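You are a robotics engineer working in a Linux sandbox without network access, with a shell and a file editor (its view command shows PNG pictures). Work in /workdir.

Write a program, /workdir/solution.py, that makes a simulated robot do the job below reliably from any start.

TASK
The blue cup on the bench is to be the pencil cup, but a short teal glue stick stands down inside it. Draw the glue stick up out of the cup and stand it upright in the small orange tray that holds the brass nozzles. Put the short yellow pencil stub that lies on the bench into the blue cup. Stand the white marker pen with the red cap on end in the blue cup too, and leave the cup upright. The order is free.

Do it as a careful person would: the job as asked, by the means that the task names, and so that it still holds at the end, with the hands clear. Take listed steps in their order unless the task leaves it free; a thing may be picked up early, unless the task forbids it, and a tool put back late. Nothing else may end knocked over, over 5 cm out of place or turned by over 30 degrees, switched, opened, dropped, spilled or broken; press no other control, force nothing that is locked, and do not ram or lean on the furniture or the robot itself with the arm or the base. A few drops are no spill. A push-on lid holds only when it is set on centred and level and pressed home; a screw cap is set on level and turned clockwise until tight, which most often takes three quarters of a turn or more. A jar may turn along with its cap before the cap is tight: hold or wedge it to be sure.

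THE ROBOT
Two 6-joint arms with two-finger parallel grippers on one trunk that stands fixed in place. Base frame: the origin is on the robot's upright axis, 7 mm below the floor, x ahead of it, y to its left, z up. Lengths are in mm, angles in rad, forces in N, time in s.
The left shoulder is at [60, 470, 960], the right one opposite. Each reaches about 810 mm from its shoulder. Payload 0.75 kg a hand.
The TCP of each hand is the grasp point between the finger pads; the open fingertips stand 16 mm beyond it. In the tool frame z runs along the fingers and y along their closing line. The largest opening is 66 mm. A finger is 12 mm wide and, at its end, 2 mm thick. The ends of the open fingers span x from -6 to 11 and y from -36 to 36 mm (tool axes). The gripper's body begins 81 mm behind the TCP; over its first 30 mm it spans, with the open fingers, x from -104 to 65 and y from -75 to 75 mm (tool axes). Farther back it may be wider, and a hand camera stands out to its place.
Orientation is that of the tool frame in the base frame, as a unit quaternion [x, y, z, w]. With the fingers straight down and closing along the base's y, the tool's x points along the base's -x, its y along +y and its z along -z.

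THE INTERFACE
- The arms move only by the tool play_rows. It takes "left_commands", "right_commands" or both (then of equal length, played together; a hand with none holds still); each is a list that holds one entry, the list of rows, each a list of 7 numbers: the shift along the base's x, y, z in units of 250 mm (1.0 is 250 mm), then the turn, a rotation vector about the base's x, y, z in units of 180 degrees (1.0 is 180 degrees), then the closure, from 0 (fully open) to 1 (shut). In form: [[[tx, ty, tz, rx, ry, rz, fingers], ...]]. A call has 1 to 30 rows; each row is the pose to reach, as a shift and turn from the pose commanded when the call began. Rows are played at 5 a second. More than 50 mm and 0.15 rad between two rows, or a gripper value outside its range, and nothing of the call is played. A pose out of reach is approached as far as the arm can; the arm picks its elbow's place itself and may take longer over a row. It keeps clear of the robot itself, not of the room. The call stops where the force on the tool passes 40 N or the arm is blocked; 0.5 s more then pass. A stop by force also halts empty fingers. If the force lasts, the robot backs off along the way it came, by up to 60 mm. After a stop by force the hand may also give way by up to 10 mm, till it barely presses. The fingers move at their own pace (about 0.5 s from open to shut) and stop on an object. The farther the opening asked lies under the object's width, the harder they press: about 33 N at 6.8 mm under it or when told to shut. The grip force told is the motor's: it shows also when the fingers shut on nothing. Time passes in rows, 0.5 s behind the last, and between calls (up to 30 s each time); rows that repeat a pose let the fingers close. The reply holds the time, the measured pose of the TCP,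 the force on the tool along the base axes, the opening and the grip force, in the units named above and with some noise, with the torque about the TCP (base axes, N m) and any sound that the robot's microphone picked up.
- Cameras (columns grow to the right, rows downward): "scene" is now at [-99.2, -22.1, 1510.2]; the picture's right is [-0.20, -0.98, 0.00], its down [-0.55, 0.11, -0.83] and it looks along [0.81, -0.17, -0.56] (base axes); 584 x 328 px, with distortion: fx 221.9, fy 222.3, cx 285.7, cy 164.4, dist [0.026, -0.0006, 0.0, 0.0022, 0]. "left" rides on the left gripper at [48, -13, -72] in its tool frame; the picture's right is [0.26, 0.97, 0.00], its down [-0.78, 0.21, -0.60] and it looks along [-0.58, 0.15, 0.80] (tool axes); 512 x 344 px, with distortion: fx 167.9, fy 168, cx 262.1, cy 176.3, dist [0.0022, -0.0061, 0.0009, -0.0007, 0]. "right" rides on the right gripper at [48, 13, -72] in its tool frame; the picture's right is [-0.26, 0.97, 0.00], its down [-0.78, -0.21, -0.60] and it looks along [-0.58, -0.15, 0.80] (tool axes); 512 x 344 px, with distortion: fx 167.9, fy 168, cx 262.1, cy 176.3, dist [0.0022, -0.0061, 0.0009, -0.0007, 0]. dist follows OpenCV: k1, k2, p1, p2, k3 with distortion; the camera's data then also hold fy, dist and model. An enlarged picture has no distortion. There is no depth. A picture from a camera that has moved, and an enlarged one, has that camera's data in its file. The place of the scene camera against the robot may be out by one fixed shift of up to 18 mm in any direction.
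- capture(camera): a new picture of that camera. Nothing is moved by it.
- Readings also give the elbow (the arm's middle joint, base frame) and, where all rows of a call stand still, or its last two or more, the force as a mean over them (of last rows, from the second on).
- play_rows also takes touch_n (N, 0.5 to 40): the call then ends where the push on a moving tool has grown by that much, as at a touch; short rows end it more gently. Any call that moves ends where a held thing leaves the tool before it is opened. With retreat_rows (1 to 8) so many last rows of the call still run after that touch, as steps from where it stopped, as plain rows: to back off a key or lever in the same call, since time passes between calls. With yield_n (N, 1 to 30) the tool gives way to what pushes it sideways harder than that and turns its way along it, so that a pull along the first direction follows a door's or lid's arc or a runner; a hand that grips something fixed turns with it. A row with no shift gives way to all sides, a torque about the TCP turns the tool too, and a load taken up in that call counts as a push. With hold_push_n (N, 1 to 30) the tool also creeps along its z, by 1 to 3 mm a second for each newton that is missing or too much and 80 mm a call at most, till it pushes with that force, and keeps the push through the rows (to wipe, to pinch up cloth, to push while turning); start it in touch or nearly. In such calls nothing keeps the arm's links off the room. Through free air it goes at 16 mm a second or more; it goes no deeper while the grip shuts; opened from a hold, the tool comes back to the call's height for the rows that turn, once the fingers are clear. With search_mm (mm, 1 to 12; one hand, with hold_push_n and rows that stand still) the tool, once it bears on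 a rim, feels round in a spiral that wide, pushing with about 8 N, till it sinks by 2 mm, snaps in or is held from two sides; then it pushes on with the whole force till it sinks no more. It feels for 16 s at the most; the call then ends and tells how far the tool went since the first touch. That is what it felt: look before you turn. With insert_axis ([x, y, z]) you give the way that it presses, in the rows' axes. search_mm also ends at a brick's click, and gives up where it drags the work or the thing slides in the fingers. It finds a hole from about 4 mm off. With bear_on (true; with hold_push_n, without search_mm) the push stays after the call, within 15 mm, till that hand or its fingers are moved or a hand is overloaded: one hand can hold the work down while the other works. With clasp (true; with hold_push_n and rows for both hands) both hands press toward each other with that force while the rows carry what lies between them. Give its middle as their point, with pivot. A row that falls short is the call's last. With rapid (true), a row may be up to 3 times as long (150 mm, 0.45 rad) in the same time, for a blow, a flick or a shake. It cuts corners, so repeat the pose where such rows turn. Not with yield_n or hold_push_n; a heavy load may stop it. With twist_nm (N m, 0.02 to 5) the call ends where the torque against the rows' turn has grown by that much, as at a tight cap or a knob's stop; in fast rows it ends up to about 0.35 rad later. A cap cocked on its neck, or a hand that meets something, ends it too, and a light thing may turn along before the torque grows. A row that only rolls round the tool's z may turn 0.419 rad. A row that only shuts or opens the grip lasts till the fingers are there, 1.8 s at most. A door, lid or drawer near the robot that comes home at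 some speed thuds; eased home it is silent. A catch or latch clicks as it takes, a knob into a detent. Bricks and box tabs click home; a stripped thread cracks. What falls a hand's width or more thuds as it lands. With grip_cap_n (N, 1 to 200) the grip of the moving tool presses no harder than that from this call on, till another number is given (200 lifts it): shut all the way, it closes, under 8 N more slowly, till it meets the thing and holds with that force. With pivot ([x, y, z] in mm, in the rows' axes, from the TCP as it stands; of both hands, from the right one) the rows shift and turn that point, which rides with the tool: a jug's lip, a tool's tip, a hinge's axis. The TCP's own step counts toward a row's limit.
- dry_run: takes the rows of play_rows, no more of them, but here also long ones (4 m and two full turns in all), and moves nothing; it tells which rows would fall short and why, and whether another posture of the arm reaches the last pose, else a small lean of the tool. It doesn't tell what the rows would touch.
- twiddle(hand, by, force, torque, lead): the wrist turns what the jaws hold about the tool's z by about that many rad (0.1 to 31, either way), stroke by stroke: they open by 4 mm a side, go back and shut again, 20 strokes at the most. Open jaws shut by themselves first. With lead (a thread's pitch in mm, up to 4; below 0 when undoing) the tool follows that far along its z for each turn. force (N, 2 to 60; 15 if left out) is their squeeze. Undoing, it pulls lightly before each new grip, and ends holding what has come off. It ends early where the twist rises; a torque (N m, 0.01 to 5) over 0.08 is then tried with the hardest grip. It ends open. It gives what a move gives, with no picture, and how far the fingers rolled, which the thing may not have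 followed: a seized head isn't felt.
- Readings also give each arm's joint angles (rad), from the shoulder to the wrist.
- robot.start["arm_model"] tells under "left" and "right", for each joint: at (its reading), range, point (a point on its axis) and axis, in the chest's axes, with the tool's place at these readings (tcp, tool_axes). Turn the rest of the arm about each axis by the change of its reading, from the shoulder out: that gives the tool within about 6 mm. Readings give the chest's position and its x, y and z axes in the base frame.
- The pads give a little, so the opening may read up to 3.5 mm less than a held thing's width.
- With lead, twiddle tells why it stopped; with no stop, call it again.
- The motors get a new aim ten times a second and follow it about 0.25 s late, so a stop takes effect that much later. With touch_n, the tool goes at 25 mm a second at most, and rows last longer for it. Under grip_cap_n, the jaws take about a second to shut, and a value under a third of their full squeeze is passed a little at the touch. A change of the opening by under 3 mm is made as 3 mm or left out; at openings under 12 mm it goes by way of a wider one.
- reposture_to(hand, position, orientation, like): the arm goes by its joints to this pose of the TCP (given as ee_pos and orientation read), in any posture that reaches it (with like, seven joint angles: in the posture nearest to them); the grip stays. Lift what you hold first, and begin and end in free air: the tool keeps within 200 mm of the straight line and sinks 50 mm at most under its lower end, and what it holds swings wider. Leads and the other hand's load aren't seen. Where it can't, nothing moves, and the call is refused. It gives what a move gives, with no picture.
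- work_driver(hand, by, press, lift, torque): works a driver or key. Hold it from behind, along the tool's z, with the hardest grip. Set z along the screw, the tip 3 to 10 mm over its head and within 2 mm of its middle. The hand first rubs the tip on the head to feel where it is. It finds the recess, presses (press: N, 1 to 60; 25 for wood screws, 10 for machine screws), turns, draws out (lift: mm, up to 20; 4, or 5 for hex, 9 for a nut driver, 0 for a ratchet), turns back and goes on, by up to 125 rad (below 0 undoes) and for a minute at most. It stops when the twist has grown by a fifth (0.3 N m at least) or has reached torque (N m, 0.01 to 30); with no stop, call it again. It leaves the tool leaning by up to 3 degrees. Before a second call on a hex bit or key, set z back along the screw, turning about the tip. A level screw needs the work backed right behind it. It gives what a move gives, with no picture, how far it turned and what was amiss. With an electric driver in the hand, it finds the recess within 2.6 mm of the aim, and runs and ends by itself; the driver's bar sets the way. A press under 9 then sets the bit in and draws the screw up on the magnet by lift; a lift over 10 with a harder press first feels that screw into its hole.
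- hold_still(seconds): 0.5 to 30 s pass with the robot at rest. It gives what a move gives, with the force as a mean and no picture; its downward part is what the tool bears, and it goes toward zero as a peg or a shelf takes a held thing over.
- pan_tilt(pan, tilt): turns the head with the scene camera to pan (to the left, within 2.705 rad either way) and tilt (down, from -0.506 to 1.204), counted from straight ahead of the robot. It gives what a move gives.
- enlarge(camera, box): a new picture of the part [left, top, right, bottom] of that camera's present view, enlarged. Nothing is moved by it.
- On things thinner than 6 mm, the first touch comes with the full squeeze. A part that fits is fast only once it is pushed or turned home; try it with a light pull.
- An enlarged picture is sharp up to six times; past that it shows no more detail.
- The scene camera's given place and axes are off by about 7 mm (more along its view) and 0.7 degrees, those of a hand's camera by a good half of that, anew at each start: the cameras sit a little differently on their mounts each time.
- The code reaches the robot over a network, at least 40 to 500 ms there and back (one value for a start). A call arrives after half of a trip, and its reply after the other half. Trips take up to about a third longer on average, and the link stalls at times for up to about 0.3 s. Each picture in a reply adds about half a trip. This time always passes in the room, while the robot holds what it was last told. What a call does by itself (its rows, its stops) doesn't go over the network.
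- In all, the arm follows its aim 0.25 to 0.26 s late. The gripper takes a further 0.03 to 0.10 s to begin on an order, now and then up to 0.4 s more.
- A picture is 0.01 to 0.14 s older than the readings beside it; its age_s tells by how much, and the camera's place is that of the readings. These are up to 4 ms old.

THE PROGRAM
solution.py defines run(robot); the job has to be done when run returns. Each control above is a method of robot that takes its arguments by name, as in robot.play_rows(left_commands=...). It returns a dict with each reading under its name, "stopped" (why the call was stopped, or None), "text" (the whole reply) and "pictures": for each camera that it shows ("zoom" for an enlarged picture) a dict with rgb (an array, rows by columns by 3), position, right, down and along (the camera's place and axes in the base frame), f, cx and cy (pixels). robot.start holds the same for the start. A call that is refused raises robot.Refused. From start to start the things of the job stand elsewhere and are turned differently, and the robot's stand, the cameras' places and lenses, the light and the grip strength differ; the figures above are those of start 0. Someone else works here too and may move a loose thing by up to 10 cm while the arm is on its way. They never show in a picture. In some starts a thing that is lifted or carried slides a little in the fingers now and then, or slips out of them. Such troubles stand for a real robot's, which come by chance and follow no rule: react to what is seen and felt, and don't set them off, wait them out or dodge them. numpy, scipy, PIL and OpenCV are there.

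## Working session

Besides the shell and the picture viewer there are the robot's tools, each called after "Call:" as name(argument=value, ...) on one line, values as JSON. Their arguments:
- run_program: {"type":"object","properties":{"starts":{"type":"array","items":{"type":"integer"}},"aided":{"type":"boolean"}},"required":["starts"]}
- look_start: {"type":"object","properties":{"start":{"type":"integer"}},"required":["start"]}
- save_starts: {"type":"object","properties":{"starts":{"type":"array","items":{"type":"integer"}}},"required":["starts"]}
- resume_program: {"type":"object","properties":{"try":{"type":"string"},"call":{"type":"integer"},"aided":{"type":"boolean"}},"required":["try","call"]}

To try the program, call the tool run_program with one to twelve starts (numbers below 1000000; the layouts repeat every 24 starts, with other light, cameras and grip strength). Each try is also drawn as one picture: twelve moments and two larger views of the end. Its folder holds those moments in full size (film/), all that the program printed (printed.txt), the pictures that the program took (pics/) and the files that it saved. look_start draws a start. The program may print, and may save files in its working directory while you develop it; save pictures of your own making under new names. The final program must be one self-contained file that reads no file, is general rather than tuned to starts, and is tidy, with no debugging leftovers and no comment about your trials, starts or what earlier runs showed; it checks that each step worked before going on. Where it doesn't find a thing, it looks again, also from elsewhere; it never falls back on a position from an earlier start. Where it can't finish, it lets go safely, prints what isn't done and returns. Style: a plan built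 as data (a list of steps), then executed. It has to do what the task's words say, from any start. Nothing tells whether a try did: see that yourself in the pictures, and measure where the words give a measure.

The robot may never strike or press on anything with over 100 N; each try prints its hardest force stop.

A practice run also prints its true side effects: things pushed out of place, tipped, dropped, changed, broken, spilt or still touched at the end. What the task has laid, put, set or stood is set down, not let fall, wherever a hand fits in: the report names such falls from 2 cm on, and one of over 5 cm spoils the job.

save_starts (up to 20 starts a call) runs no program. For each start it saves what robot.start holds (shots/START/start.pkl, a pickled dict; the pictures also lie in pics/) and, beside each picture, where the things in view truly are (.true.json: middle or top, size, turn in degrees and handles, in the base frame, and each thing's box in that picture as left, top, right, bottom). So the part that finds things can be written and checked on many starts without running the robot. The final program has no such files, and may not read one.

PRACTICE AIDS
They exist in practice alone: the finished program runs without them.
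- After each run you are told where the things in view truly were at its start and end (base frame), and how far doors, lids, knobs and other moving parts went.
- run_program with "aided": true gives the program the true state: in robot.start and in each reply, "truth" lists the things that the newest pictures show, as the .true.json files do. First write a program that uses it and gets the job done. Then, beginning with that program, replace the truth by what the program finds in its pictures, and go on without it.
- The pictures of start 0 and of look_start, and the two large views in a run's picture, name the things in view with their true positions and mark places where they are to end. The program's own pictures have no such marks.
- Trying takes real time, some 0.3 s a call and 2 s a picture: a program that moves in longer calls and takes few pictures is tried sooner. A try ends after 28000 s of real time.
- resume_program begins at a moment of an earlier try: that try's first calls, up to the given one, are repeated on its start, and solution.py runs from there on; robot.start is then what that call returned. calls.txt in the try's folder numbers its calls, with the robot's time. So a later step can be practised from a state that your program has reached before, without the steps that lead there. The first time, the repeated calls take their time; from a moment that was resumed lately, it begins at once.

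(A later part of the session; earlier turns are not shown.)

View /tmp/a.png

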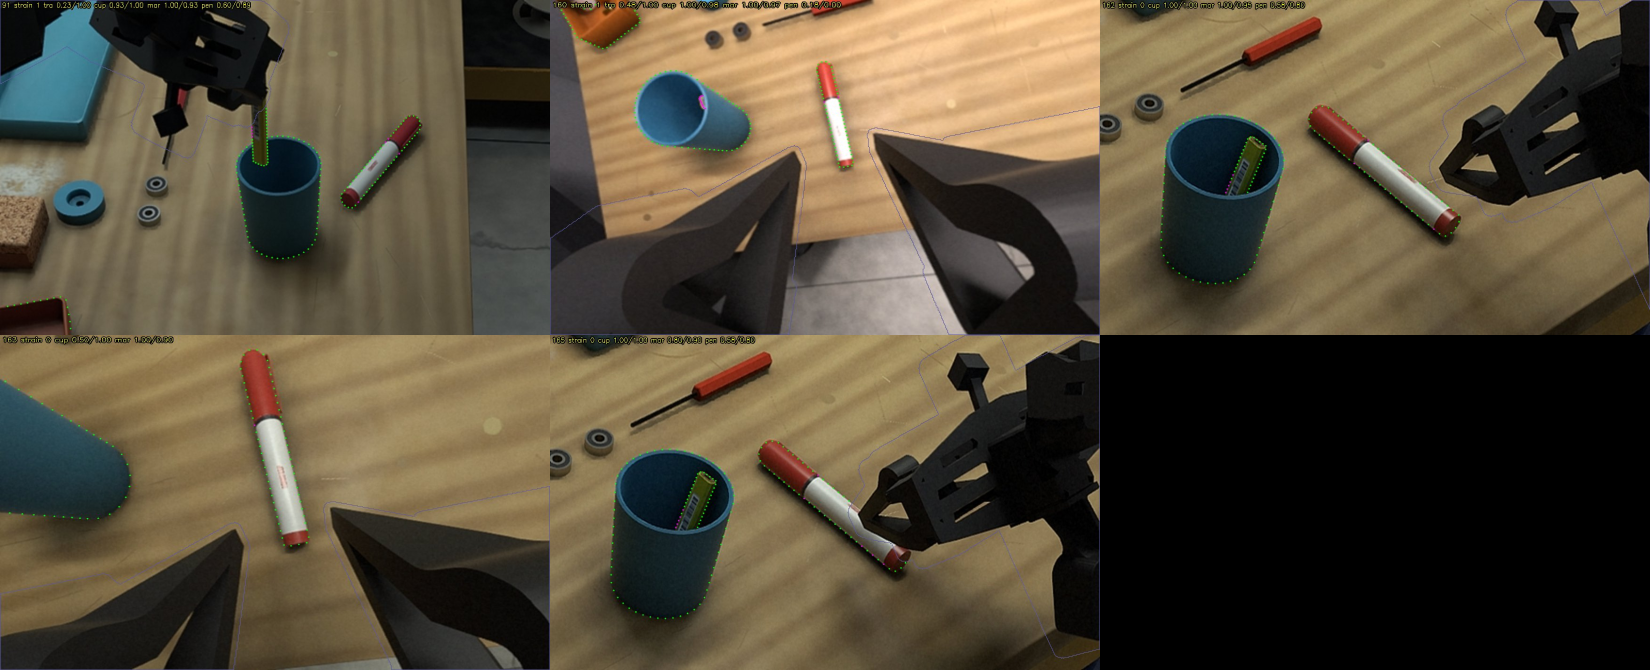

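```bash
cd /workdir && ls && cat build.sh && wc -l parts/* && cat parts/a_geometry.py parts/b_things.py
```

```text
build.sh
dev
parts
pics
runs
sheet.py
shots
solution.py
start0
tab.py
#!/bin/bash
# ./build.sh        -> final solution.py ; ./build.sh dev -> with logging and overlays
cd /workdir
if [ "$1" = dev ]; then cat parts/[a-z]_*.py dev/draw.py dev/hooks.py dev/logwrap.py > solution.py; else cat parts/[a-z]_*.py > solution.py; fi
cat parts/[a-z]_*.py dev/draw.py > dev/sol.py
python3 -c "import ast;ast.parse(open('solution.py').read())" && wc -l solution.py
  137 parts/a_geometry.py
  135 parts/b_things.py
  156 parts/c_vision.py
  339 parts/d_world.py
  184 parts/e_arm.py
  220 parts/f_eyes.py
  127 parts/g_grasp.py
  250 parts/h_job.py
 1548 total
"""Move the glue stick from the blue cup to the orange tray, then put the pencil stub and the marker into the cup.

One Kalman filter holds the places of the things together with the errors of the cameras and arms. Each picture
updates it by fitting the known outlines of the things and of the fingertips. Lengths are in mm, angles in rad.
"""
from contextlib import suppress
from copy import deepcopy
from dataclasses import dataclass
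from functools import partial
from itertools import product
from typing import Callable

import cv2
import numpy as np
from scipy.spatial.transform import Rotation

SIDES = ("left", "right")
UP = np.array([0.0, 0.0, 1.0])


class Trouble(Exception):
    """A step did not go as it should."""


class Missing(Trouble):
    """A thing can't be found."""


# ---------------------------------------------------------------------------------------------------- geometry

def norm(v):
    return np.linalg.norm(v, axis=-1)


def unit(v):
    return v / norm(v)[..., None]


def turn(rotvec):
    return Rotation.from_rotvec(rotvec).as_matrix()


def turn_y(angle):
    return turn(np.multiply.outer(angle, [0.0, 1.0, 0.0]))


def turn_z(angle):
    return turn(np.multiply.outer(angle, UP))


def rotvec_of(axes):
    return Rotation.from_matrix(axes).as_rotvec()


def frame(axes=np.eye(3), origin=(0.0, 0.0, 0.0)):
    """One or many 4 x 4 poses."""
    axes, origin = np.asarray(axes), np.asarray(origin)
    pose = np.zeros(np.broadcast_shapes(axes.shape[:-2], origin.shape[:-1]) + (4, 4))
    pose[..., :3, :3], pose[..., :3, 3], pose[..., 3, 3] = axes, origin, 1.0
    return pose


def shift(by):
    return frame(origin=by)


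def twist(six):
    return frame(turn(six[3:]), six[:3])


def inv(pose):
    return np.linalg.inv(pose)


def apply(pose, points):
    """Points (n x 3) carried by one or many poses."""
    return points @ np.swapaxes(pose[..., :3, :3], -1, -2) + pose[..., None, :3, 3]


def between(start, end, shares):
    """Poses on the straight way from one pose to another."""
    rotvec = rotvec_of(end[:3, :3] @ start[:3, :3].T)
    return frame(turn(np.outer(shares, rotvec)) @ start[:3, :3],
                 start[:3, 3] + np.outer(shares, end[:3, 3] - start[:3, 3]))


def backed(tool, by):
    return tool @ shift(-by * UP)


def raised(pose, by):
    return shift(by * UP) @ pose


def shortfall(value, wanted, scale):
    return (np.maximum(wanted - value, 0) / scale) ** 2


def tilt_of(pose):
    """The angle between a pose's z axis and straight up."""
    return np.arccos(np.clip(pose[2, 2], -1, 1))


class Chain:
    """Kinematics of one arm. Its joints: waist, shoulder, elbow, forearm roll, wrist pitch, wrist roll."""

    def __init__(self, start, side):
        model = start["arm_model"][side]
        points = np.array(model["point"])
        upper = points[3] - points[1]
        self.sign = np.sign(model["axis"][0][2])
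        self.range = np.array(model["range"])[[0, 1, 3, 4, 5, 6]]
        self.shoulder = points[1] + start["chest position"]
        self.upper, self.fore, self.hand = norm(upper), norm(points[5] - points[3]), norm(model["tcp"] - points[5])
        self.crook = np.arctan2(upper @ turn_z(self.sign * model["at"][0])[:, 0], upper[2]) - model["at"][1]

    def elbow(self, q):
        return self.shoulder + self.upper * (turn_z(self.sign * q[..., 0]) @ turn_y(q[..., 1] + self.crook))[..., 2]

    def forward(self, q):
        fore = turn_z(self.sign * q[..., 0]) @ turn_y(q[..., 1] + q[..., 2])
        tool = fore @ turn_z(self.sign * q[..., 3]) @ turn_y(q[..., 4]) @ turn_z(self.sign * q[..., 5])
        return frame(tool, self.elbow(q) + self.fore * fore[..., 2] + self.hand * tool[..., 2])

    def inverse(self, pose):
        """Joint angles with the elbow up. A pose out of reach gives a straight elbow."""
        wrist = pose[..., :3, 3] - self.hand * pose[..., :3, 2] - self.shoulder
        span = norm(wrist)
        bearing = np.arctan2(wrist[..., 1], wrist[..., 0])
        bend = np.arccos(np.clip((span ** 2 - self.upper ** 2 - self.fore ** 2) / (2 * self.upper * self.fore), -1, 1))
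        lean = (np.arccos(wrist[..., 2] / span)
                - np.arctan2(self.fore * np.sin(bend), self.upper + self.fore * np.cos(bend)))
        rest = np.swapaxes(turn_z(bearing) @ turn_y(lean + bend), -1, -2) @ pose[..., :3, :3]
        return np.stack([self.sign * bearing, lean - self.crook, bend + self.crook,
                         self.sign * np.arctan2(rest[..., 1, 2], rest[..., 0, 2]),
                         np.arccos(np.clip(rest[..., 2, 2], -1, 1)),
                         self.sign * np.arctan2(rest[..., 2, 1], -rest[..., 2, 0])], axis=-1)


# ------------------------------------------------------------------------------------------------------ shapes

def lathe(profile, sides=36):
    """Corners of a round body from its (radius, height) pairs."""
    angles = np.arange(sides) * 2 * np.pi / sides
    return np.array([[r * np.cos(a), r * np.sin(a), z] for r, z in profile for a in angles])


def slab(half_x, half_y, corner, levels, steps=5):
    """Corners of a box with rounded upright edges from its (inset, height) pairs."""
    return np.array([[sx * (half_x - corner + (corner - inset) * np.cos(a)),
                      sy * (half_y - corner + (corner - inset) * np.sin(a)), z]
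                     for (inset, z), sx, sy, a in product(levels, (-1, 1), (-1, 1), np.linspace(0, np.pi / 2, steps))])


def block(xs, ys, zs):
    """Corners and the middles of the edges and faces of a box."""
    return np.array(list(product(*(np.linspace(*span, 3) for span in (xs, ys, zs)))))


def outside(*gaps):
    """Signed distance to a box, from the signed gaps along its axes."""
    gaps = np.stack(gaps, axis=-1)
    return norm(np.maximum(gaps, 0)) + np.minimum(gaps.max(axis=-1), 0)


def spins(count, whole=2 * np.pi):
    return frame(turn_z(np.arange(count) * whole / count))


def disc(radius, spacing):
    """Level grid points round the origin."""
    marks = np.arange(-int(radius / spacing), int(radius / spacing) + 1) * spacing
    points = np.array(list(product(marks, marks, [0.0])))
    return points[norm(points) <= radius]


@dataclass(eq=False, repr=False)
class Thing:
    """A thing in its own frame: the origin is in the middle of its foot and z runs along its length."""
    name: str
    hull: np.ndarray
    bands: tuple    # (height up to which it holds, colour), from the foot on

    def __post_init__(self):
        self.half_x, self.half_y, self.length = self.hull.max(axis=0)

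    def colours(self, heights):
        tops, names = zip(*self.bands)
        return np.array(names)[np.searchsorted(tops[:-1], heights)]

    def spine(self, pose, count=2):
        """Points along its axis, from foot to head."""
        return apply(pose, np.outer(np.linspace(0, self.length, count), UP))


@dataclass(eq=False, repr=False)
class Rod(Thing):
    grips: tuple        # how far below its upper end the fingertips may take it
    end_costs: tuple    # for standing it on its foot and, if that is allowed, on its head

    def ends(self):
        """Its frames with the origin in an end that it may stand on."""
        return np.array([frame(), frame(np.diag([1, -1, -1]), self.length * UP)])[:len(self.end_costs)]

    def postures(self):
        lying = spins(32) @ frame(turn_y(np.pi / 2), self.half_x * UP)
        return np.concatenate([lying, [frame()]]) if self.length < 5 * 2 * self.half_x else lying

    def distance(self, p):
        return outside(norm(p[..., :2]) - self.half_y, np.abs(p[..., 2] - self.length / 2) - self.length / 2)


class Cup(Thing):
    floor = 9.0

    def postures(self):
        return spins(1)

    def room(self, p):
        """How far points lie inside the wall, seen from above."""
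        return 30.5 + 5.0 * np.clip(p[..., 2] / self.length, 0, 1) - norm(p[..., :2])

    def distance(self, p):
        return outside(np.abs(self.room(p) + 1.4) - 1.4, p[..., 2] - self.length)


class Tray(Thing):
    floor = 3.0

    def postures(self):
        return spins(16, np.pi)

    def room(self, p):
        """How far points lie inside the wall, seen from above."""
        return -outside(np.abs(p[..., 0]) - 45.5, np.abs(p[..., 1]) - 35.5)

    def distance(self, p):
        return outside(np.abs(self.room(p) + 2.2) - 2.2, p[..., 2] - self.length)


CUP = Cup("cup", lathe([(33.2, 0), (38.2, 74.2), (37.6, 75)], 48), ((75, "blue"),))
TRAY = Tray("tray", slab(50, 39.8, 6, [(3, 0), (2, 1), (0, 24.5), (0.5, 25)]), ((25, "orange"),))
GLUE = Rod("glue stick", lathe([(11.5, 0), (12.3, 1), (12.3, 93), (11.6, 95.5), (9.5, 97), (5, 97.5)]),
           ((59, "white"), (97, "blue")), grips=(22, 27), end_costs=(0,))
PENCIL = Rod("pencil stub", slab(3.3, 6.5, 1.5, [(0, 0), (0, 62)], 2), ((62, "yellow"),),
             grips=(10,), end_costs=(0, 0))
MARKER = Rod("marker pen", lathe([(7.4, 0), (8.3, 1), (9, 130.5), (6.5, 135)], 24),
             ((8, "red"), (86, "white"), (135, "red")), grips=(28, 42), end_costs=(0, 3))
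VESSELS = (CUP, TRAY)
PRESS_RADIUS = 55.0

FULL_OPENING = 66.0
TIP = np.array([3.9, 0.0, 16.0])    # the middle between the fingertips, in the tool frame


def finger_wedge(sign, opening):
    """Corners of the last 41 mm of a finger, in the tool frame."""
    sections = [(5.05, -0.2, 16), (5.05, 0.6, 16), (19.0, 3.6, -25), (13.75, 17.6, -25)]
    return np.array([[TIP[0] + way * half, sign * (opening / 2 + y), z] for half, y, z in sections for way in (-1, 1)])


def hand_parts(side, opening):
    """Points on the convex parts of a hand, in the tool frame."""
    camera_side = -1 if side == "left" else 1
    parts = [block((-27, 33), (-75, 75), (-81, -108)), block((-32, 32), (-32, 32), (-108, -225)),
             block((-110, -30), (-24, 24), (-98, -160)),
             block((40, 65), (camera_side, 27 * camera_side), (-68, -95))]
    for sign in (-1, 1):
        wedge = finger_wedge(sign, opening)
        parts.append(np.concatenate([wedge[:4] + share * (wedge[4:] - wedge[:4]) for share in np.linspace(0, 1.4, 10)]))
        parts.append(block((-23, 31), (sign * (opening / 2 + 4), sign * (opening / 2 + 26)), (-38, -81)))
    return parts
```

```bash
cd /workdir && cat parts/e_arm.py
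```

```text
# -------------------------------------------------------------------------------------------------------- arms

class Dropped(Trouble):
    """The held thing has left the fingers."""


class Arm:
    """Drives one arm. The commands lead the soft joints by their sag and their friction."""
    FRICTION = np.array([2.6, 10.5, 5.3, 2.2, 2.8, 4.0]) / 1000
    SOFTNESS = np.array([1, 1, 0.52, 0.55, 0.55, 1.75]) / 1000
    MOST_TRIM = np.array([8, 12, 12, 10, 12, 15]) / 1000
    CLOSE_ENOUGH = np.array([1.0, 1.2, 2.0, 4.0, 4.0, 8.0]) / 1000
    LEAST_BEND = np.array([-np.pi, -np.pi, 0.42, -np.pi, 0.2, -np.pi])    # so that elbow and wrist can't flip over

    def __init__(self, robot, world, side):
        self.robot, self.world, self.side, self.chain = robot, world, side, world.chains[side]
        self.command = self.chain.forward(self.joints - self.sag(self.joints))
        self.closure = 1 - min(self.opening / FULL_OPENING, 1)
        self.heading = np.zeros(6)    # the way each joint last went
        self.trim = np.zeros(6)       # what the model of sag and friction has lately missed

    @property
    def joints(self):
        return self.world.joints[self.side]

    @property
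    def opening(self):
        return self.world.openings[self.side]

    @property
    def tool(self):
        return self.world.tool(self.side)

    @property
    def load(self):
        return self.world.held_by(self.side)

    def sag(self, joints):
        q = joints + 1e-4 * np.eye(7, 6)
        tool = self.chain.forward(q)
        energy = (15.5 * np.cos(q[:, 1] + self.chain.crook) + 8.4 * np.cos(q[:, 1] + q[:, 2])
                  + 13.0 * tool[:, 2, 2] - 2.1 * tool[:, 2, 0])
        return (energy[6] - energy[:6]) * 1e4 * self.SOFTNESS

    def lead(self, joints):
        sag = self.sag(joints)
        return self.trim - sag + 0.92 * self.heading * (self.FRICTION + 0.36 * np.abs(sag))

    def play(self, poses):
        """Send commanded poses as rows. False if the robot stopped on the way."""
        queue = []
        for start, end in zip([self.command, *poses], poses):
            step = max(norm(end[:3, 3] - start[:3, 3]) / 48, norm(rotvec_of(end[:3, :3] @ start[:3, :3].T)) / 0.145)
            queue += list(between(start, end, np.linspace(0, 1, int(step) + 2)[1:]))
        while queue:
            batch, queue = queue[:20], queue[20:]
            rows = [np.r_[(pose[:3, 3] - self.command[:3, 3]) / 250,
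                          rotvec_of(pose[:3, :3] @ self.command[:3, :3].T) / np.pi, self.closure].tolist()
                    for pose in batch]
            reply = self.robot.play_rows(**{self.side + "_commands": [rows]})
            self.world.read(reply)
            self.command = batch[-1]
            if reply["stopped"]:
                self.resume_after(reply["stopped"])
                return False
        return True

    def resume_after(self, reason):
        """After a stop, work out where the commanded pose has been left."""
        at_measured = "measured" in reason
        self.command = self.chain.forward(self.joints + (0 if at_measured else self.lead(self.joints)))

    def check_load(self):
        thing = self.load
        if thing is not None and self.opening < thing.half_x:
            self.world.forget(thing)
            raise Dropped(f"the {thing.name} slipped out of the fingers")

    def follow(self, path, learn=True):
        """Take the joints along a path of readings. The friction alone can stop a call, so it is taken up again."""
        low, high = np.maximum(self.chain.range[:, 0] + 0.06, self.LEAST_BEND), self.chain.range[:, 1] - 0.06
        if np.abs(path - np.clip(path, low, high)).max() > 0.5:
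            raise Trouble(f"the way is out of the {self.side} arm's reach")
        path = np.clip(path, low, high)
        for _ in range(4):
            commands, last = [], self.joints
            for joints in path:
                moving = np.abs(joints - last) > self.CLOSE_ENOUGH
                self.heading = np.where(moving, np.sign(joints - last), self.heading)
                if not commands:
                    commands.append(last + self.lead(last))
                last = np.where(moving, joints, last)
                commands.append(last + self.lead(last))
            arrived = self.play(self.chain.forward(np.array(commands + commands[-1:])))
            self.check_load()
            if arrived:
                if learn:
                    self.trim = np.clip(self.trim + 0.7 * (last - self.joints), -self.MOST_TRIM, self.MOST_TRIM)
                return
            path = path[min(np.argmin(norm(path - self.joints)) + 1, len(path) - 1):]
        raise Trouble(f"the {self.side} arm is held up")

    def line(self, *poses, pace=12.0, learn=True):
        """Move the tool straight through true poses, by about pace a row."""
        way = []
        for start, end in zip([self.tool, *poses], poses):
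            length = norm(end[:3, 3] - start[:3, 3]) + 150 * norm(rotvec_of(end[:3, :3] @ start[:3, :3].T))
            way += list(between(start, end, np.linspace(0, 1, int(length / pace) + 2)[1:]))
        path = self.world.joints_for(self.side, np.array(way))
        self.follow(np.unwrap(np.vstack([self.joints, path]), axis=0)[1:], learn)

    def settle(self, pose, within=1.3):
        """Go to a true pose and correct until the tool is there. Its height may be three times as far out."""
        for _ in range(5):
            self.line(pose)
            miss = norm((self.tool - pose)[:3, 3] / [1, 1, 3])
            if miss < within:
                return
        if miss > 4:
            raise Trouble(f"the {self.side} hand doesn't get to its place")

    def touch_down(self, pose):
        """Lower the tool through a pose until something bears it, then take the push off."""
        for depth in (3, 6, 9, 12):
            self.line(raised(pose, -depth), pace=3, learn=False)
            if self.tool[2, 3] > pose[2, 3] - depth + 3.5:
                break
        self.line(raised(self.tool, -1), learn=False)

    def grip(self, opening):
        self.closure = float(np.clip(1 - opening / FULL_OPENING, 0, 1))
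        self.play([self.command] * 3)

    def body(self, opening=None):
        """Points on the hand, in the tool frame."""
        return np.concatenate(hand_parts(self.side, self.opening if opening is None else opening))

    def gap_to_press(self, joints):
        """How far the forearm and the hand are from the press, for many joint readings."""
        if self.world.press is None:
            return np.full(len(joints), 1e3)
        hand = apply(self.chain.forward(joints), np.outer([0, -100, -self.chain.hand], UP))
        fore = hand[:, 2:] + np.array([[0.25], [0.5]]) * (self.chain.elbow(joints)[:, None] - hand[:, 2:])
        spans = norm((np.concatenate([hand, fore], axis=1) - self.world.press)[..., :2])
        return (spans - [30, 80, 45, 30, 30]).min(axis=1) - PRESS_RADIUS

    def swing(self, goal):
        """A path of the joints to a goal. The waist turns early or late where that gives the press more room."""
        shares = np.linspace(0, 1, 25)[:, None]
        paths = [self.joints + (goal - self.joints) * np.c_[waist, np.tile(shares, 5)]
                 for waist in (shares, shares ** 3, 1 - (1 - shares) ** 3)]
        return min(paths, key=lambda path: shortfall(self.gap_to_press(path), 50, 1).sum())

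    def travel(self, goal):
        """Go to joint readings on an arc that keeps the hand and its load clear of the things and the bench."""
        world, load, points = self.world, self.load, self.body()
        if load is not None:
            points = np.concatenate([points, apply(inv(self.tool) @ world.pose(load), load.hull[::3])])
        lifts = np.arange(0, 0.62, 0.03)
        path = self.swing(goal)
        tools = world.tool(self.side, (path[:, None] - np.outer(lifts, np.eye(6)[1])).reshape(-1, 6))
        swept = apply(tools, points).reshape(len(path), len(lifts), -1, 3)
        room = np.minimum(world.distance(swept, [load]), swept[..., 2] - world.bench() - 20).min(axis=-1)
        gone = np.r_[0, np.cumsum(norm(np.diff(swept[:, 0], axis=0)).max(axis=-1))]
        wanted = np.minimum(30, np.minimum(room[0, 0] + 0.3 * gone, room[-1, 0] + 0.3 * (gone[-1] - gone)) - 0.1)
        lift = lifts[np.argmax(room >= np.minimum(wanted, room.max(axis=1))[:, None], axis=1)]
        path[:, 1] -= np.minimum(np.maximum.accumulate(lift), np.maximum.accumulate(lift[::-1])[::-1])
        poses = self.chain.forward(path)
        turns = norm(rotvec_of(poses[1:, :3, :3] @ np.swapaxes(poses[:-1, :3, :3], 1, 2)))
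        rows = np.r_[0, np.cumsum(np.maximum(norm(np.diff(poses[:, :3, 3], axis=0)) / 22, turns / 0.11) + 1e-6)]
        speed = np.minimum(1, 0.35 * (1 + np.arange(int(rows[-1]) + 3)))
        marks = np.cumsum(np.minimum(speed, speed[::-1]))
        self.follow(np.array([np.interp(marks * rows[-1] / marks[-1], rows, joint) for joint in path.T]).T)

    def travel_to(self, pose):
        self.travel(self.world.joints_for(self.side, pose))

    def park(self, bearing=0.1):
        """Fold the arm in front of its shoulder, out of the head's view of the work."""
        goal = np.array([bearing, -0.49, 1.8, 0.0, 1.75, 0.0])
        if np.abs(goal - self.joints).max() > 0.08:
            self.travel(goal)
```

```bash
cd /workdir && cat parts/g_grasp.py parts/h_job.py
```

```text
# ---------------------------------------------------------------------------------------------------- grasping

RELEASE_PLAY = 8.0    # how much wider than a rod the fingers open to let it go


def standing(world, rod, vessel):
    """Upright poses on the roomiest spot of a vessel's floor, in the vessel's frame, as one ring of turns."""
    feet = disc(60, 1.0) + vessel.floor * UP
    feet = feet[vessel.room(feet) > rod.half_y]
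    others = [rod] + [thing for thing in world.berths if thing not in world.contents(vessel)]
    contents = world.distance(rod.spine(world.pose(vessel) @ shift(feet), 24), others).min(axis=1)
    clutter = norm(feet[:, None, :2] - world.berths[vessel].clutter[:, :2]).min(axis=1, initial=1e3) - 2
    room = np.min([vessel.room(feet), contents, clutter], axis=0)
    return [(0.0, shift(feet[np.argmax(room - 0.03 * norm(feet))]) @ spins(36))]


def leaning(world, rod, vessel):
    """Rings of poses with the head just short of a cup's wall, which leave room for the marker, and their costs."""
    rings = []
    for lean, gap in product((0.3, 0.42), (0, 4, 8)):
        head = np.array([rod.length * np.sin(lean), 0, vessel.floor + rod.length * np.cos(lean)])
        foot = [vessel.room(head) - rod.half_x - 5, 0, vessel.floor + rod.half_x * np.sin(lean) + gap]
        rings.append((8 * (lean - 0.3) + gap, spins(36) @ frame(turn_y(lean), foot)))
    return rings


def awkwardness(arm, tools):
    """A cost of tool poses for a stretched elbow, a straight wrist, joints near their stops and the press."""
    q = arm.world.joints_for(arm.side, tools)
    margins = np.minimum(q - arm.chain.range[:, 0], arm.chain.range[:, 1] - q)
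    return (shortfall(q[:, 2], 1.05, 0.2) + shortfall(q[:, 2], 0.6, 0.02) + shortfall(q[:, 4], 0.65, 0.12)
            + shortfall(margins, 0.3, 0.05).sum(axis=1) + 0.25 * q[:, 3] ** 2 + 0.05 * q[:, 5] ** 2
            + shortfall(arm.gap_to_press(q), 45, 8))


def eased(arm, tool, pivot, freedom):
    """A tool pose, tilted about a point by up to freedom where that is easier for the arm."""
    tilts = disc(1, 0.125)
    tools = shift(pivot) @ frame(turn(freedom * tilts)) @ shift(-pivot) @ tool
    return tools[np.argmin(awkwardness(arm, tools) + 4 * norm(tilts))]


def lookout(arm, tool, thing):
    """An easy pose near a tool pose from which the hand's camera has a thing in view."""
    world = arm.world
    sways, tilts = (np.array(part) for part in zip(*product(disc(1, 1 / 3), repeat=2)))
    tools = frame(turn(0.45 * tilts) @ tool[:3, :3], tool[:3, 3] + 75 * sways)
    middle = apply(inv(tools @ world.mounts[arm.side]), thing.spine(world.pose(thing), 3)[1:2])[:, 0]
    off_centre = shortfall(unit(middle)[:, 2], np.cos(0.6), 0.03)
    return tools[np.argmin(awkwardness(arm, tools) + off_centre + 2 * norm(sways) + 3 * norm(tilts))]


def crowding(arm, tools, opening, rod):
    """A cost of tool poses at which the hand comes near the bench or a thing other than the rod."""
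    world, points = arm.world, arm.body(opening)
    swept, back = apply(tools, points), TIP[2] - points[:, 2]
    near_things = shortfall(world.distance(swept, [rod]) / np.interp(back, [0, 50, 100], [5, 7, 22]), 1, 0.16)
    near_bench = shortfall(swept[:, back > 45, 2] - world.bench(), 27, 4)
    return near_things.max(axis=1) + near_bench.max(axis=1)


def best_release(arm, rod, hold, vessel, rings):
    """The cost and the pose of the best spot for a rod's end, given the tool's pose in that end's frame."""
    best = np.inf, None
    for base, spots in rings:
        if base < best[0]:
            tools = arm.world.pose(vessel) @ spots @ hold
            costs = base + (awkwardness(arm, tools) + awkwardness(arm, raised(tools, 30))) / 2
            few = np.argsort(costs)[:9]
            gaps = arm.world.distance(rod.spine(arm.world.pose(vessel) @ spots[few], 12), [rod, vessel]).min(axis=1)
            costs = (costs[few] + crowding(arm, tools[few], 2 * rod.half_y + RELEASE_PLAY, rod)
                     + shortfall(gaps, rod.half_y, 0.7))
            best = min(best, (costs.min(), spots[few[costs.argmin()]]), key=lambda release: release[0])
    return best


@dataclass
class Grasp:
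    cost: float
    arm: Arm
    hold: np.ndarray    # the tool's pose in the rod's frame
    opening: float

    def crowding(self, rod):
        tool = self.arm.world.pose(rod) @ self.hold
        return crowding(self.arm, np.array([backed(tool, by) for by in (0, 20, 40, 60)]), self.opening, rod).max()


def holds(rod, lying, slant, flip, grip):
    """Tool poses all round a rod, in the frame of the end that will go down, with their costs.

    The fingers point at that end by the angle slant; on a lying rod their tips come down to the bench.
    """
    if lying:
        widest = 0.55 if rod.half_x > 5 else 0.2
        angles = np.linspace(-widest, widest, 11)
        depths = (rod.half_x - rod.half_y * np.abs(np.sin(angles))) / np.cos(angles) - 5 * np.sin(slant)
        costs = 6 * (angles / widest) ** 2 + 6 * (angles / widest) ** 4
    else:
        angles = np.linspace(0, 2 * np.pi, 24 if rod.half_x > 5 else 2, endpoint=False)
        depths, costs = np.full(len(angles), 7.0), np.zeros(len(angles))
    tips = np.outer(depths, [1, 0, 0]) + (rod.length - grip) * UP
    return frame(turn_z(angles)) @ frame(turn_y(np.pi / 2 + slant) @ turn_z(flip), tips) @ shift(-TIP), costs


def best_grasp(arms, world, rod, vessel, rings):
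    """The grasp that is easiest both to take where the rod is and to let go of on one of the spots."""
    pose, grasps = world.pose(rod), []
    lying = abs(pose[2, 2]) < 0.2
    for arm, (end, dislike), slant, flip, grip in product(
            arms, zip(rod.ends(), rod.end_costs), np.radians(np.arange(10, 76, 5)), (0, np.pi), rod.grips):
        poses, costs = holds(rod, lying, slant, flip, grip)
        tools = pose @ end @ poses
        costs = costs + dislike + 3 * (flip > 0) + (max(rod.grips) - grip) / 10 + shortfall(slant, 0.7, 0.2)
        costs += (awkwardness(arm, tools) + awkwardness(arm, raised(tools, 25 if lying else 70))) / 2
        for index in np.argsort(costs)[:3]:
            if costs[index] < min([100] + [grasp.cost for grasp in grasps]):
                cost = costs[index] + best_release(arm, rod, poses[index], vessel, rings)[0]
                for play in (11, 6):
                    grasps.append(Grasp(cost + (11 - play) / 2, arm, end @ poses[index], 2 * (rod.half_y + play)))
                    grasps[-1].cost += grasps[-1].crowding(rod)
    grasp = min(grasps, key=lambda grasp: grasp.cost, default=None)
    if grasp is None or grasp.cost > 60:
        raise Trouble(f"no hand gets at the {rod.name}")
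    return grasp


# --------------------------------------------------------------------------------------------------------- job

@dataclass(frozen=True)
class Step:
    """Bring a rod into a vessel."""
    aim: str
    rod: Rod
    vessel: Thing
    spots: Callable    # where it may be let go
    lean: float        # how far it may lean in the end


PLAN = [
    Step("stand the glue stick in the tray", GLUE, TRAY, standing, lean=0.1),
    Step("put the pencil stub into the cup", PENCIL, CUP, leaning, lean=np.pi / 2),
    Step("stand the marker pen in the cup", MARKER, CUP, standing, lean=0.7),
]


class Job:
    ATTEMPTS = 8

    def __init__(self, robot):
        self.robot, self.world = robot, World(robot.start)
        self.eyes = Eyes(robot, self.world)
        self.arms = [Arm(robot, self.world, side) for side in SIDES]
        self.taken_at = None    # the tool's pose at the last grasp
        self.done = set()

    def park(self, bearing=0.1, but=None):
        for arm in self.arms:
            if arm is not but:
                arm.park(bearing)

    def turn_head(self, pan, tilt):
        self.robot.pan_tilt(pan=float(pan), tilt=float(tilt))
        self.world.belief.loosen("scene", 0.5 * np.array(SCENE_ERROR))
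        self.eyes.wide("scene")

    def peer_into(self, vessel):
        """Bring a free hand's camera over a vessel. Returns its arm."""
        world = self.world
        leans = spins(24)[:, None] @ frame(turn_y(np.pi - np.array([0.3, 0.55, 0.8])))
        tools = (shift(world.pose(vessel)[:3, 3] + 175 * UP) @ leans[:, :, None] @ spins(18)).reshape(-1, 4, 4)
        choices = []
        for arm in self.arms:
            aside = norm((tools @ world.mounts[arm.side] - tools)[:, :2, 3])
            costs = awkwardness(arm, tools) + (aside / 25) ** 2 + 1e3 * (arm.load is not None)
            choices.append((costs.min(), arm, tools[costs.argmin()]))
        _, arm, tool = min(choices, key=lambda choice: choice[0])
        self.park(but=arm)
        arm.grip(FULL_OPENING)
        arm.travel_to(tool)
        return arm

    def vantages(self):
        """Set up one way of looking after another, and yield the camera for it."""
        self.park()
        yield "scene"
        for vessel in VESSELS:
            if vessel in self.world.berths:
                arm = self.peer_into(vessel)
                self.world.observe(self.eyes.wide(arm.side))
                yield arm.side
        self.park(bearing=0.8)
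        yield "scene"
        self.park()
        for pan in (0.7, -0.7, 0.0):
            self.turn_head(pan, 0.8)
            yield "scene"

    def find(self, thing):
        if not any(self.eyes.seek(camera, thing) for camera in self.vantages()):
            raise Missing(f"the {thing.name} is nowhere to be seen")

    def survey(self, rods):
        """Learn how the hands' cameras sit, and find the press and the things."""
        start = self.robot.start
        self.park()
        for arm in self.arms:
            shots = [(start["pictures"][arm.side], start[arm.side + "_grip_width"])]
            for opening in (FULL_OPENING, 48, 30):
                arm.grip(opening)
                shots.append((self.robot.capture(camera=arm.side)["pictures"][arm.side], arm.opening))
            self.eyes.gauge_mount(arm.side, shots)
        self.find(CUP)
        self.eyes.spot_press()
        for thing in (TRAY, *rods):
            with suppress(Missing):
                self.find(thing)

    def holds_good(self, step):
        lean = tilt_of(self.world.pose(step.rod))
        if len(step.rod.ends()) > 1:
            lean = min(lean, np.pi - lean)
        return self.world.vessel_of(step.rod) is step.vessel and lean <= step.lean

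    def pick(self, step):
        """Take the step's rod up. Returns the arm that holds it."""
        world, rod = self.world, step.rod
        grasp = best_grasp(self.arms, world, rod, step.vessel, step.spots(world, rod, step.vessel))
        arm, source, berth = grasp.arm, world.vessel_of(rod), world.berths[rod]

        def goal(back=0):
            tool = backed(world.pose(rod) @ grasp.hold, back)
            return eased(arm, tool, tool[:3, 3], max(back - 5, 0) / 150)

        def check(arrived=False):
            self.eyes.watch(arm.side, rod, arrived=arrived)
            if world.berths[rod] is not berth or grasp.crowding(rod) + awkwardness(arm, goal()[None]) > grasp.cost + 15:
                raise Trouble(f"the {rod.name} needs another grasp")

        self.park(but=arm)
        arm.grip(grasp.opening)
        far = goal(70)
        arm.travel_to(lookout(arm, raised(far, max(world.bench() + 120 - far[2, 3], 0)), rod))
        check(arrived=True)
        arm.travel_to(goal(60))
        check()
        arm.line(goal(25))
        check()
        arm.settle(goal(15), within=2)
        arm.settle(goal(0 if source else 5))
        if abs(world.pose(rod)[2, 2]) < 0.2:
            arm.touch_down(goal())
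        arm.grip(0)
        if not 2 * rod.half_y - 4 < arm.opening < 2 * rod.half_y + 5:
            raise Trouble(f"the fingers didn't close on the {rod.name}")
        world.grasped(rod, arm.side)
        self.taken_at = arm.tool
        height = 25 + (source.length if source else 0)
        arm.line(eased(arm, raised(arm.tool, height), world.pose(rod)[:3, 3] + height * UP, height / 500), pace=8)
        return arm

    def place(self, step, arm):
        """Set the held rod down in the step's vessel, let go and draw back."""
        world, rod, vessel = self.world, step.rod, step.vessel
        end = max(rod.ends(), key=lambda end: norm((inv(arm.tool) @ world.pose(rod) @ end)[:3, 3]))

        def hold():
            return inv(world.pose(rod) @ end) @ arm.tool

        def goal(height):
            foot = raised(world.pose(vessel) @ spot, height)
            return eased(arm, foot @ hold(), foot[:3, 3], max(height - 15, 0) / 350)

        def choose_spot():
            cost, best = best_release(arm, rod, hold(), vessel, step.spots(world, rod, vessel))
            if cost > 80:
                raise Trouble(f"the hand can't bring the {rod.name} into the {vessel.name}")
            return best

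        spot, rim = choose_spot(), vessel.length - vessel.floor
        self.park(but=arm)
        arm.travel_to(lookout(arm, goal(95), vessel))
        views = self.eyes.watch(arm.side, vessel, rod, arrived=True)
        for earlier in self.done:
            if earlier.vessel is vessel and earlier.rod not in world.berths:
                self.eyes.seek_in(views, earlier.rod, vessel)
        spot = choose_spot()
        arm.travel_to(goal(rim + 15))
        self.eyes.watch(arm.side, vessel, rod)
        arm.settle(goal(rim + 8), within=2.5)
        arm.line(goal(12), pace=7)
        self.eyes.watch(arm.side, vessel, rod)
        arm.settle(goal(6))
        arm.touch_down(goal(0))
        if arm.tool[2, 3] > goal(7)[2, 3]:
            raise Trouble(f"the {rod.name} doesn't reach the floor of the {vessel.name}")
        self.let_go(arm, pivot=end[2, 3], roomy=rod.length > vessel.length)

    def let_go(self, arm, pivot=0.0, roomy=False):
        """Ease the fingers off the held rod, wider where there is room, and take the hand away."""
        world, rod = self.world, arm.load
        world.put(rod, world.pose(rod), LEANING, partial(world.tool, arm.side), pivot=pivot)
        for play in (RELEASE_PLAY, 3 * RELEASE_PLAY)[:1 + roomy]:
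            arm.grip(2 * rod.half_y + play)
        arm.line(backed(arm.tool, 25), pace=5)
        self.draw_back(arm)

    def put_back(self):
        """Set a rod that is still in a hand down where it was taken."""
        for arm in self.arms:
            if arm.load is not None:
                arm.travel_to(raised(self.taken_at, 100))
                arm.line(self.taken_at, pace=6, learn=False)
                self.let_go(arm)

    def draw_back(self, arm):
        """Get a hand out from among the things."""
        if arm.tool[2, 3] < self.world.bench() + 190:
            back = backed(arm.tool, 30 if arm.load is None else 0)
            arm.line(back, raised(back, 60))

    def recover(self):
        self.world.doubt()
        for arm in self.arms:
            if arm.load is None and arm.closure > 0.9:
                arm.grip(arm.opening + RELEASE_PLAY)
            self.draw_back(arm)

    def attempt(self, step):
        """Look whether a step holds and, if it doesn't, have one go at it. True only if it was seen to hold."""
        self.find(step.vessel)
        arm = next((arm for arm in self.arms if arm.load is step.rod), None)
        if arm is None:
            self.find(step.rod)
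            if self.holds_good(step):
                self.done.add(step)
                return True
            arm = self.pick(step)
        self.place(step, arm)
        return False

    def carry_out(self, step):
        """Work at a step until it is seen to hold. Returns what is amiss, or None."""
        for _ in range(self.ATTEMPTS):
            try:
                if self.attempt(step):
                    return None
                amiss = Trouble("it wasn't seen to hold")
            except (Trouble, self.robot.Refused) as trouble:
                amiss = trouble
                print(f"{step.aim}: {trouble}")
                with suppress(Trouble, self.robot.Refused):
                    self.recover()
            if isinstance(amiss, Missing):
                break
        with suppress(Trouble, self.robot.Refused):
            self.put_back()
        return amiss

    def execute(self, plan):
        """Do the steps, then see again to those whose rod stands out of its vessel and so may have been upset."""
        with suppress(Trouble, self.robot.Refused):
            self.survey([step.rod for step in plan])
        amiss = {step: self.carry_out(step) for step in plan}
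        for step in plan:
            if amiss[step] is None and step.rod.length > step.vessel.length:
                amiss[step] = self.carry_out(step)
        with suppress(Trouble, self.robot.Refused):
            self.park()
        for step in plan:
            print(f"{step.aim}: " + ("done" if amiss[step] is None else f"NOT done, {amiss[step]}"))


def run(robot):
    Job(robot).execute(PLAN)
```

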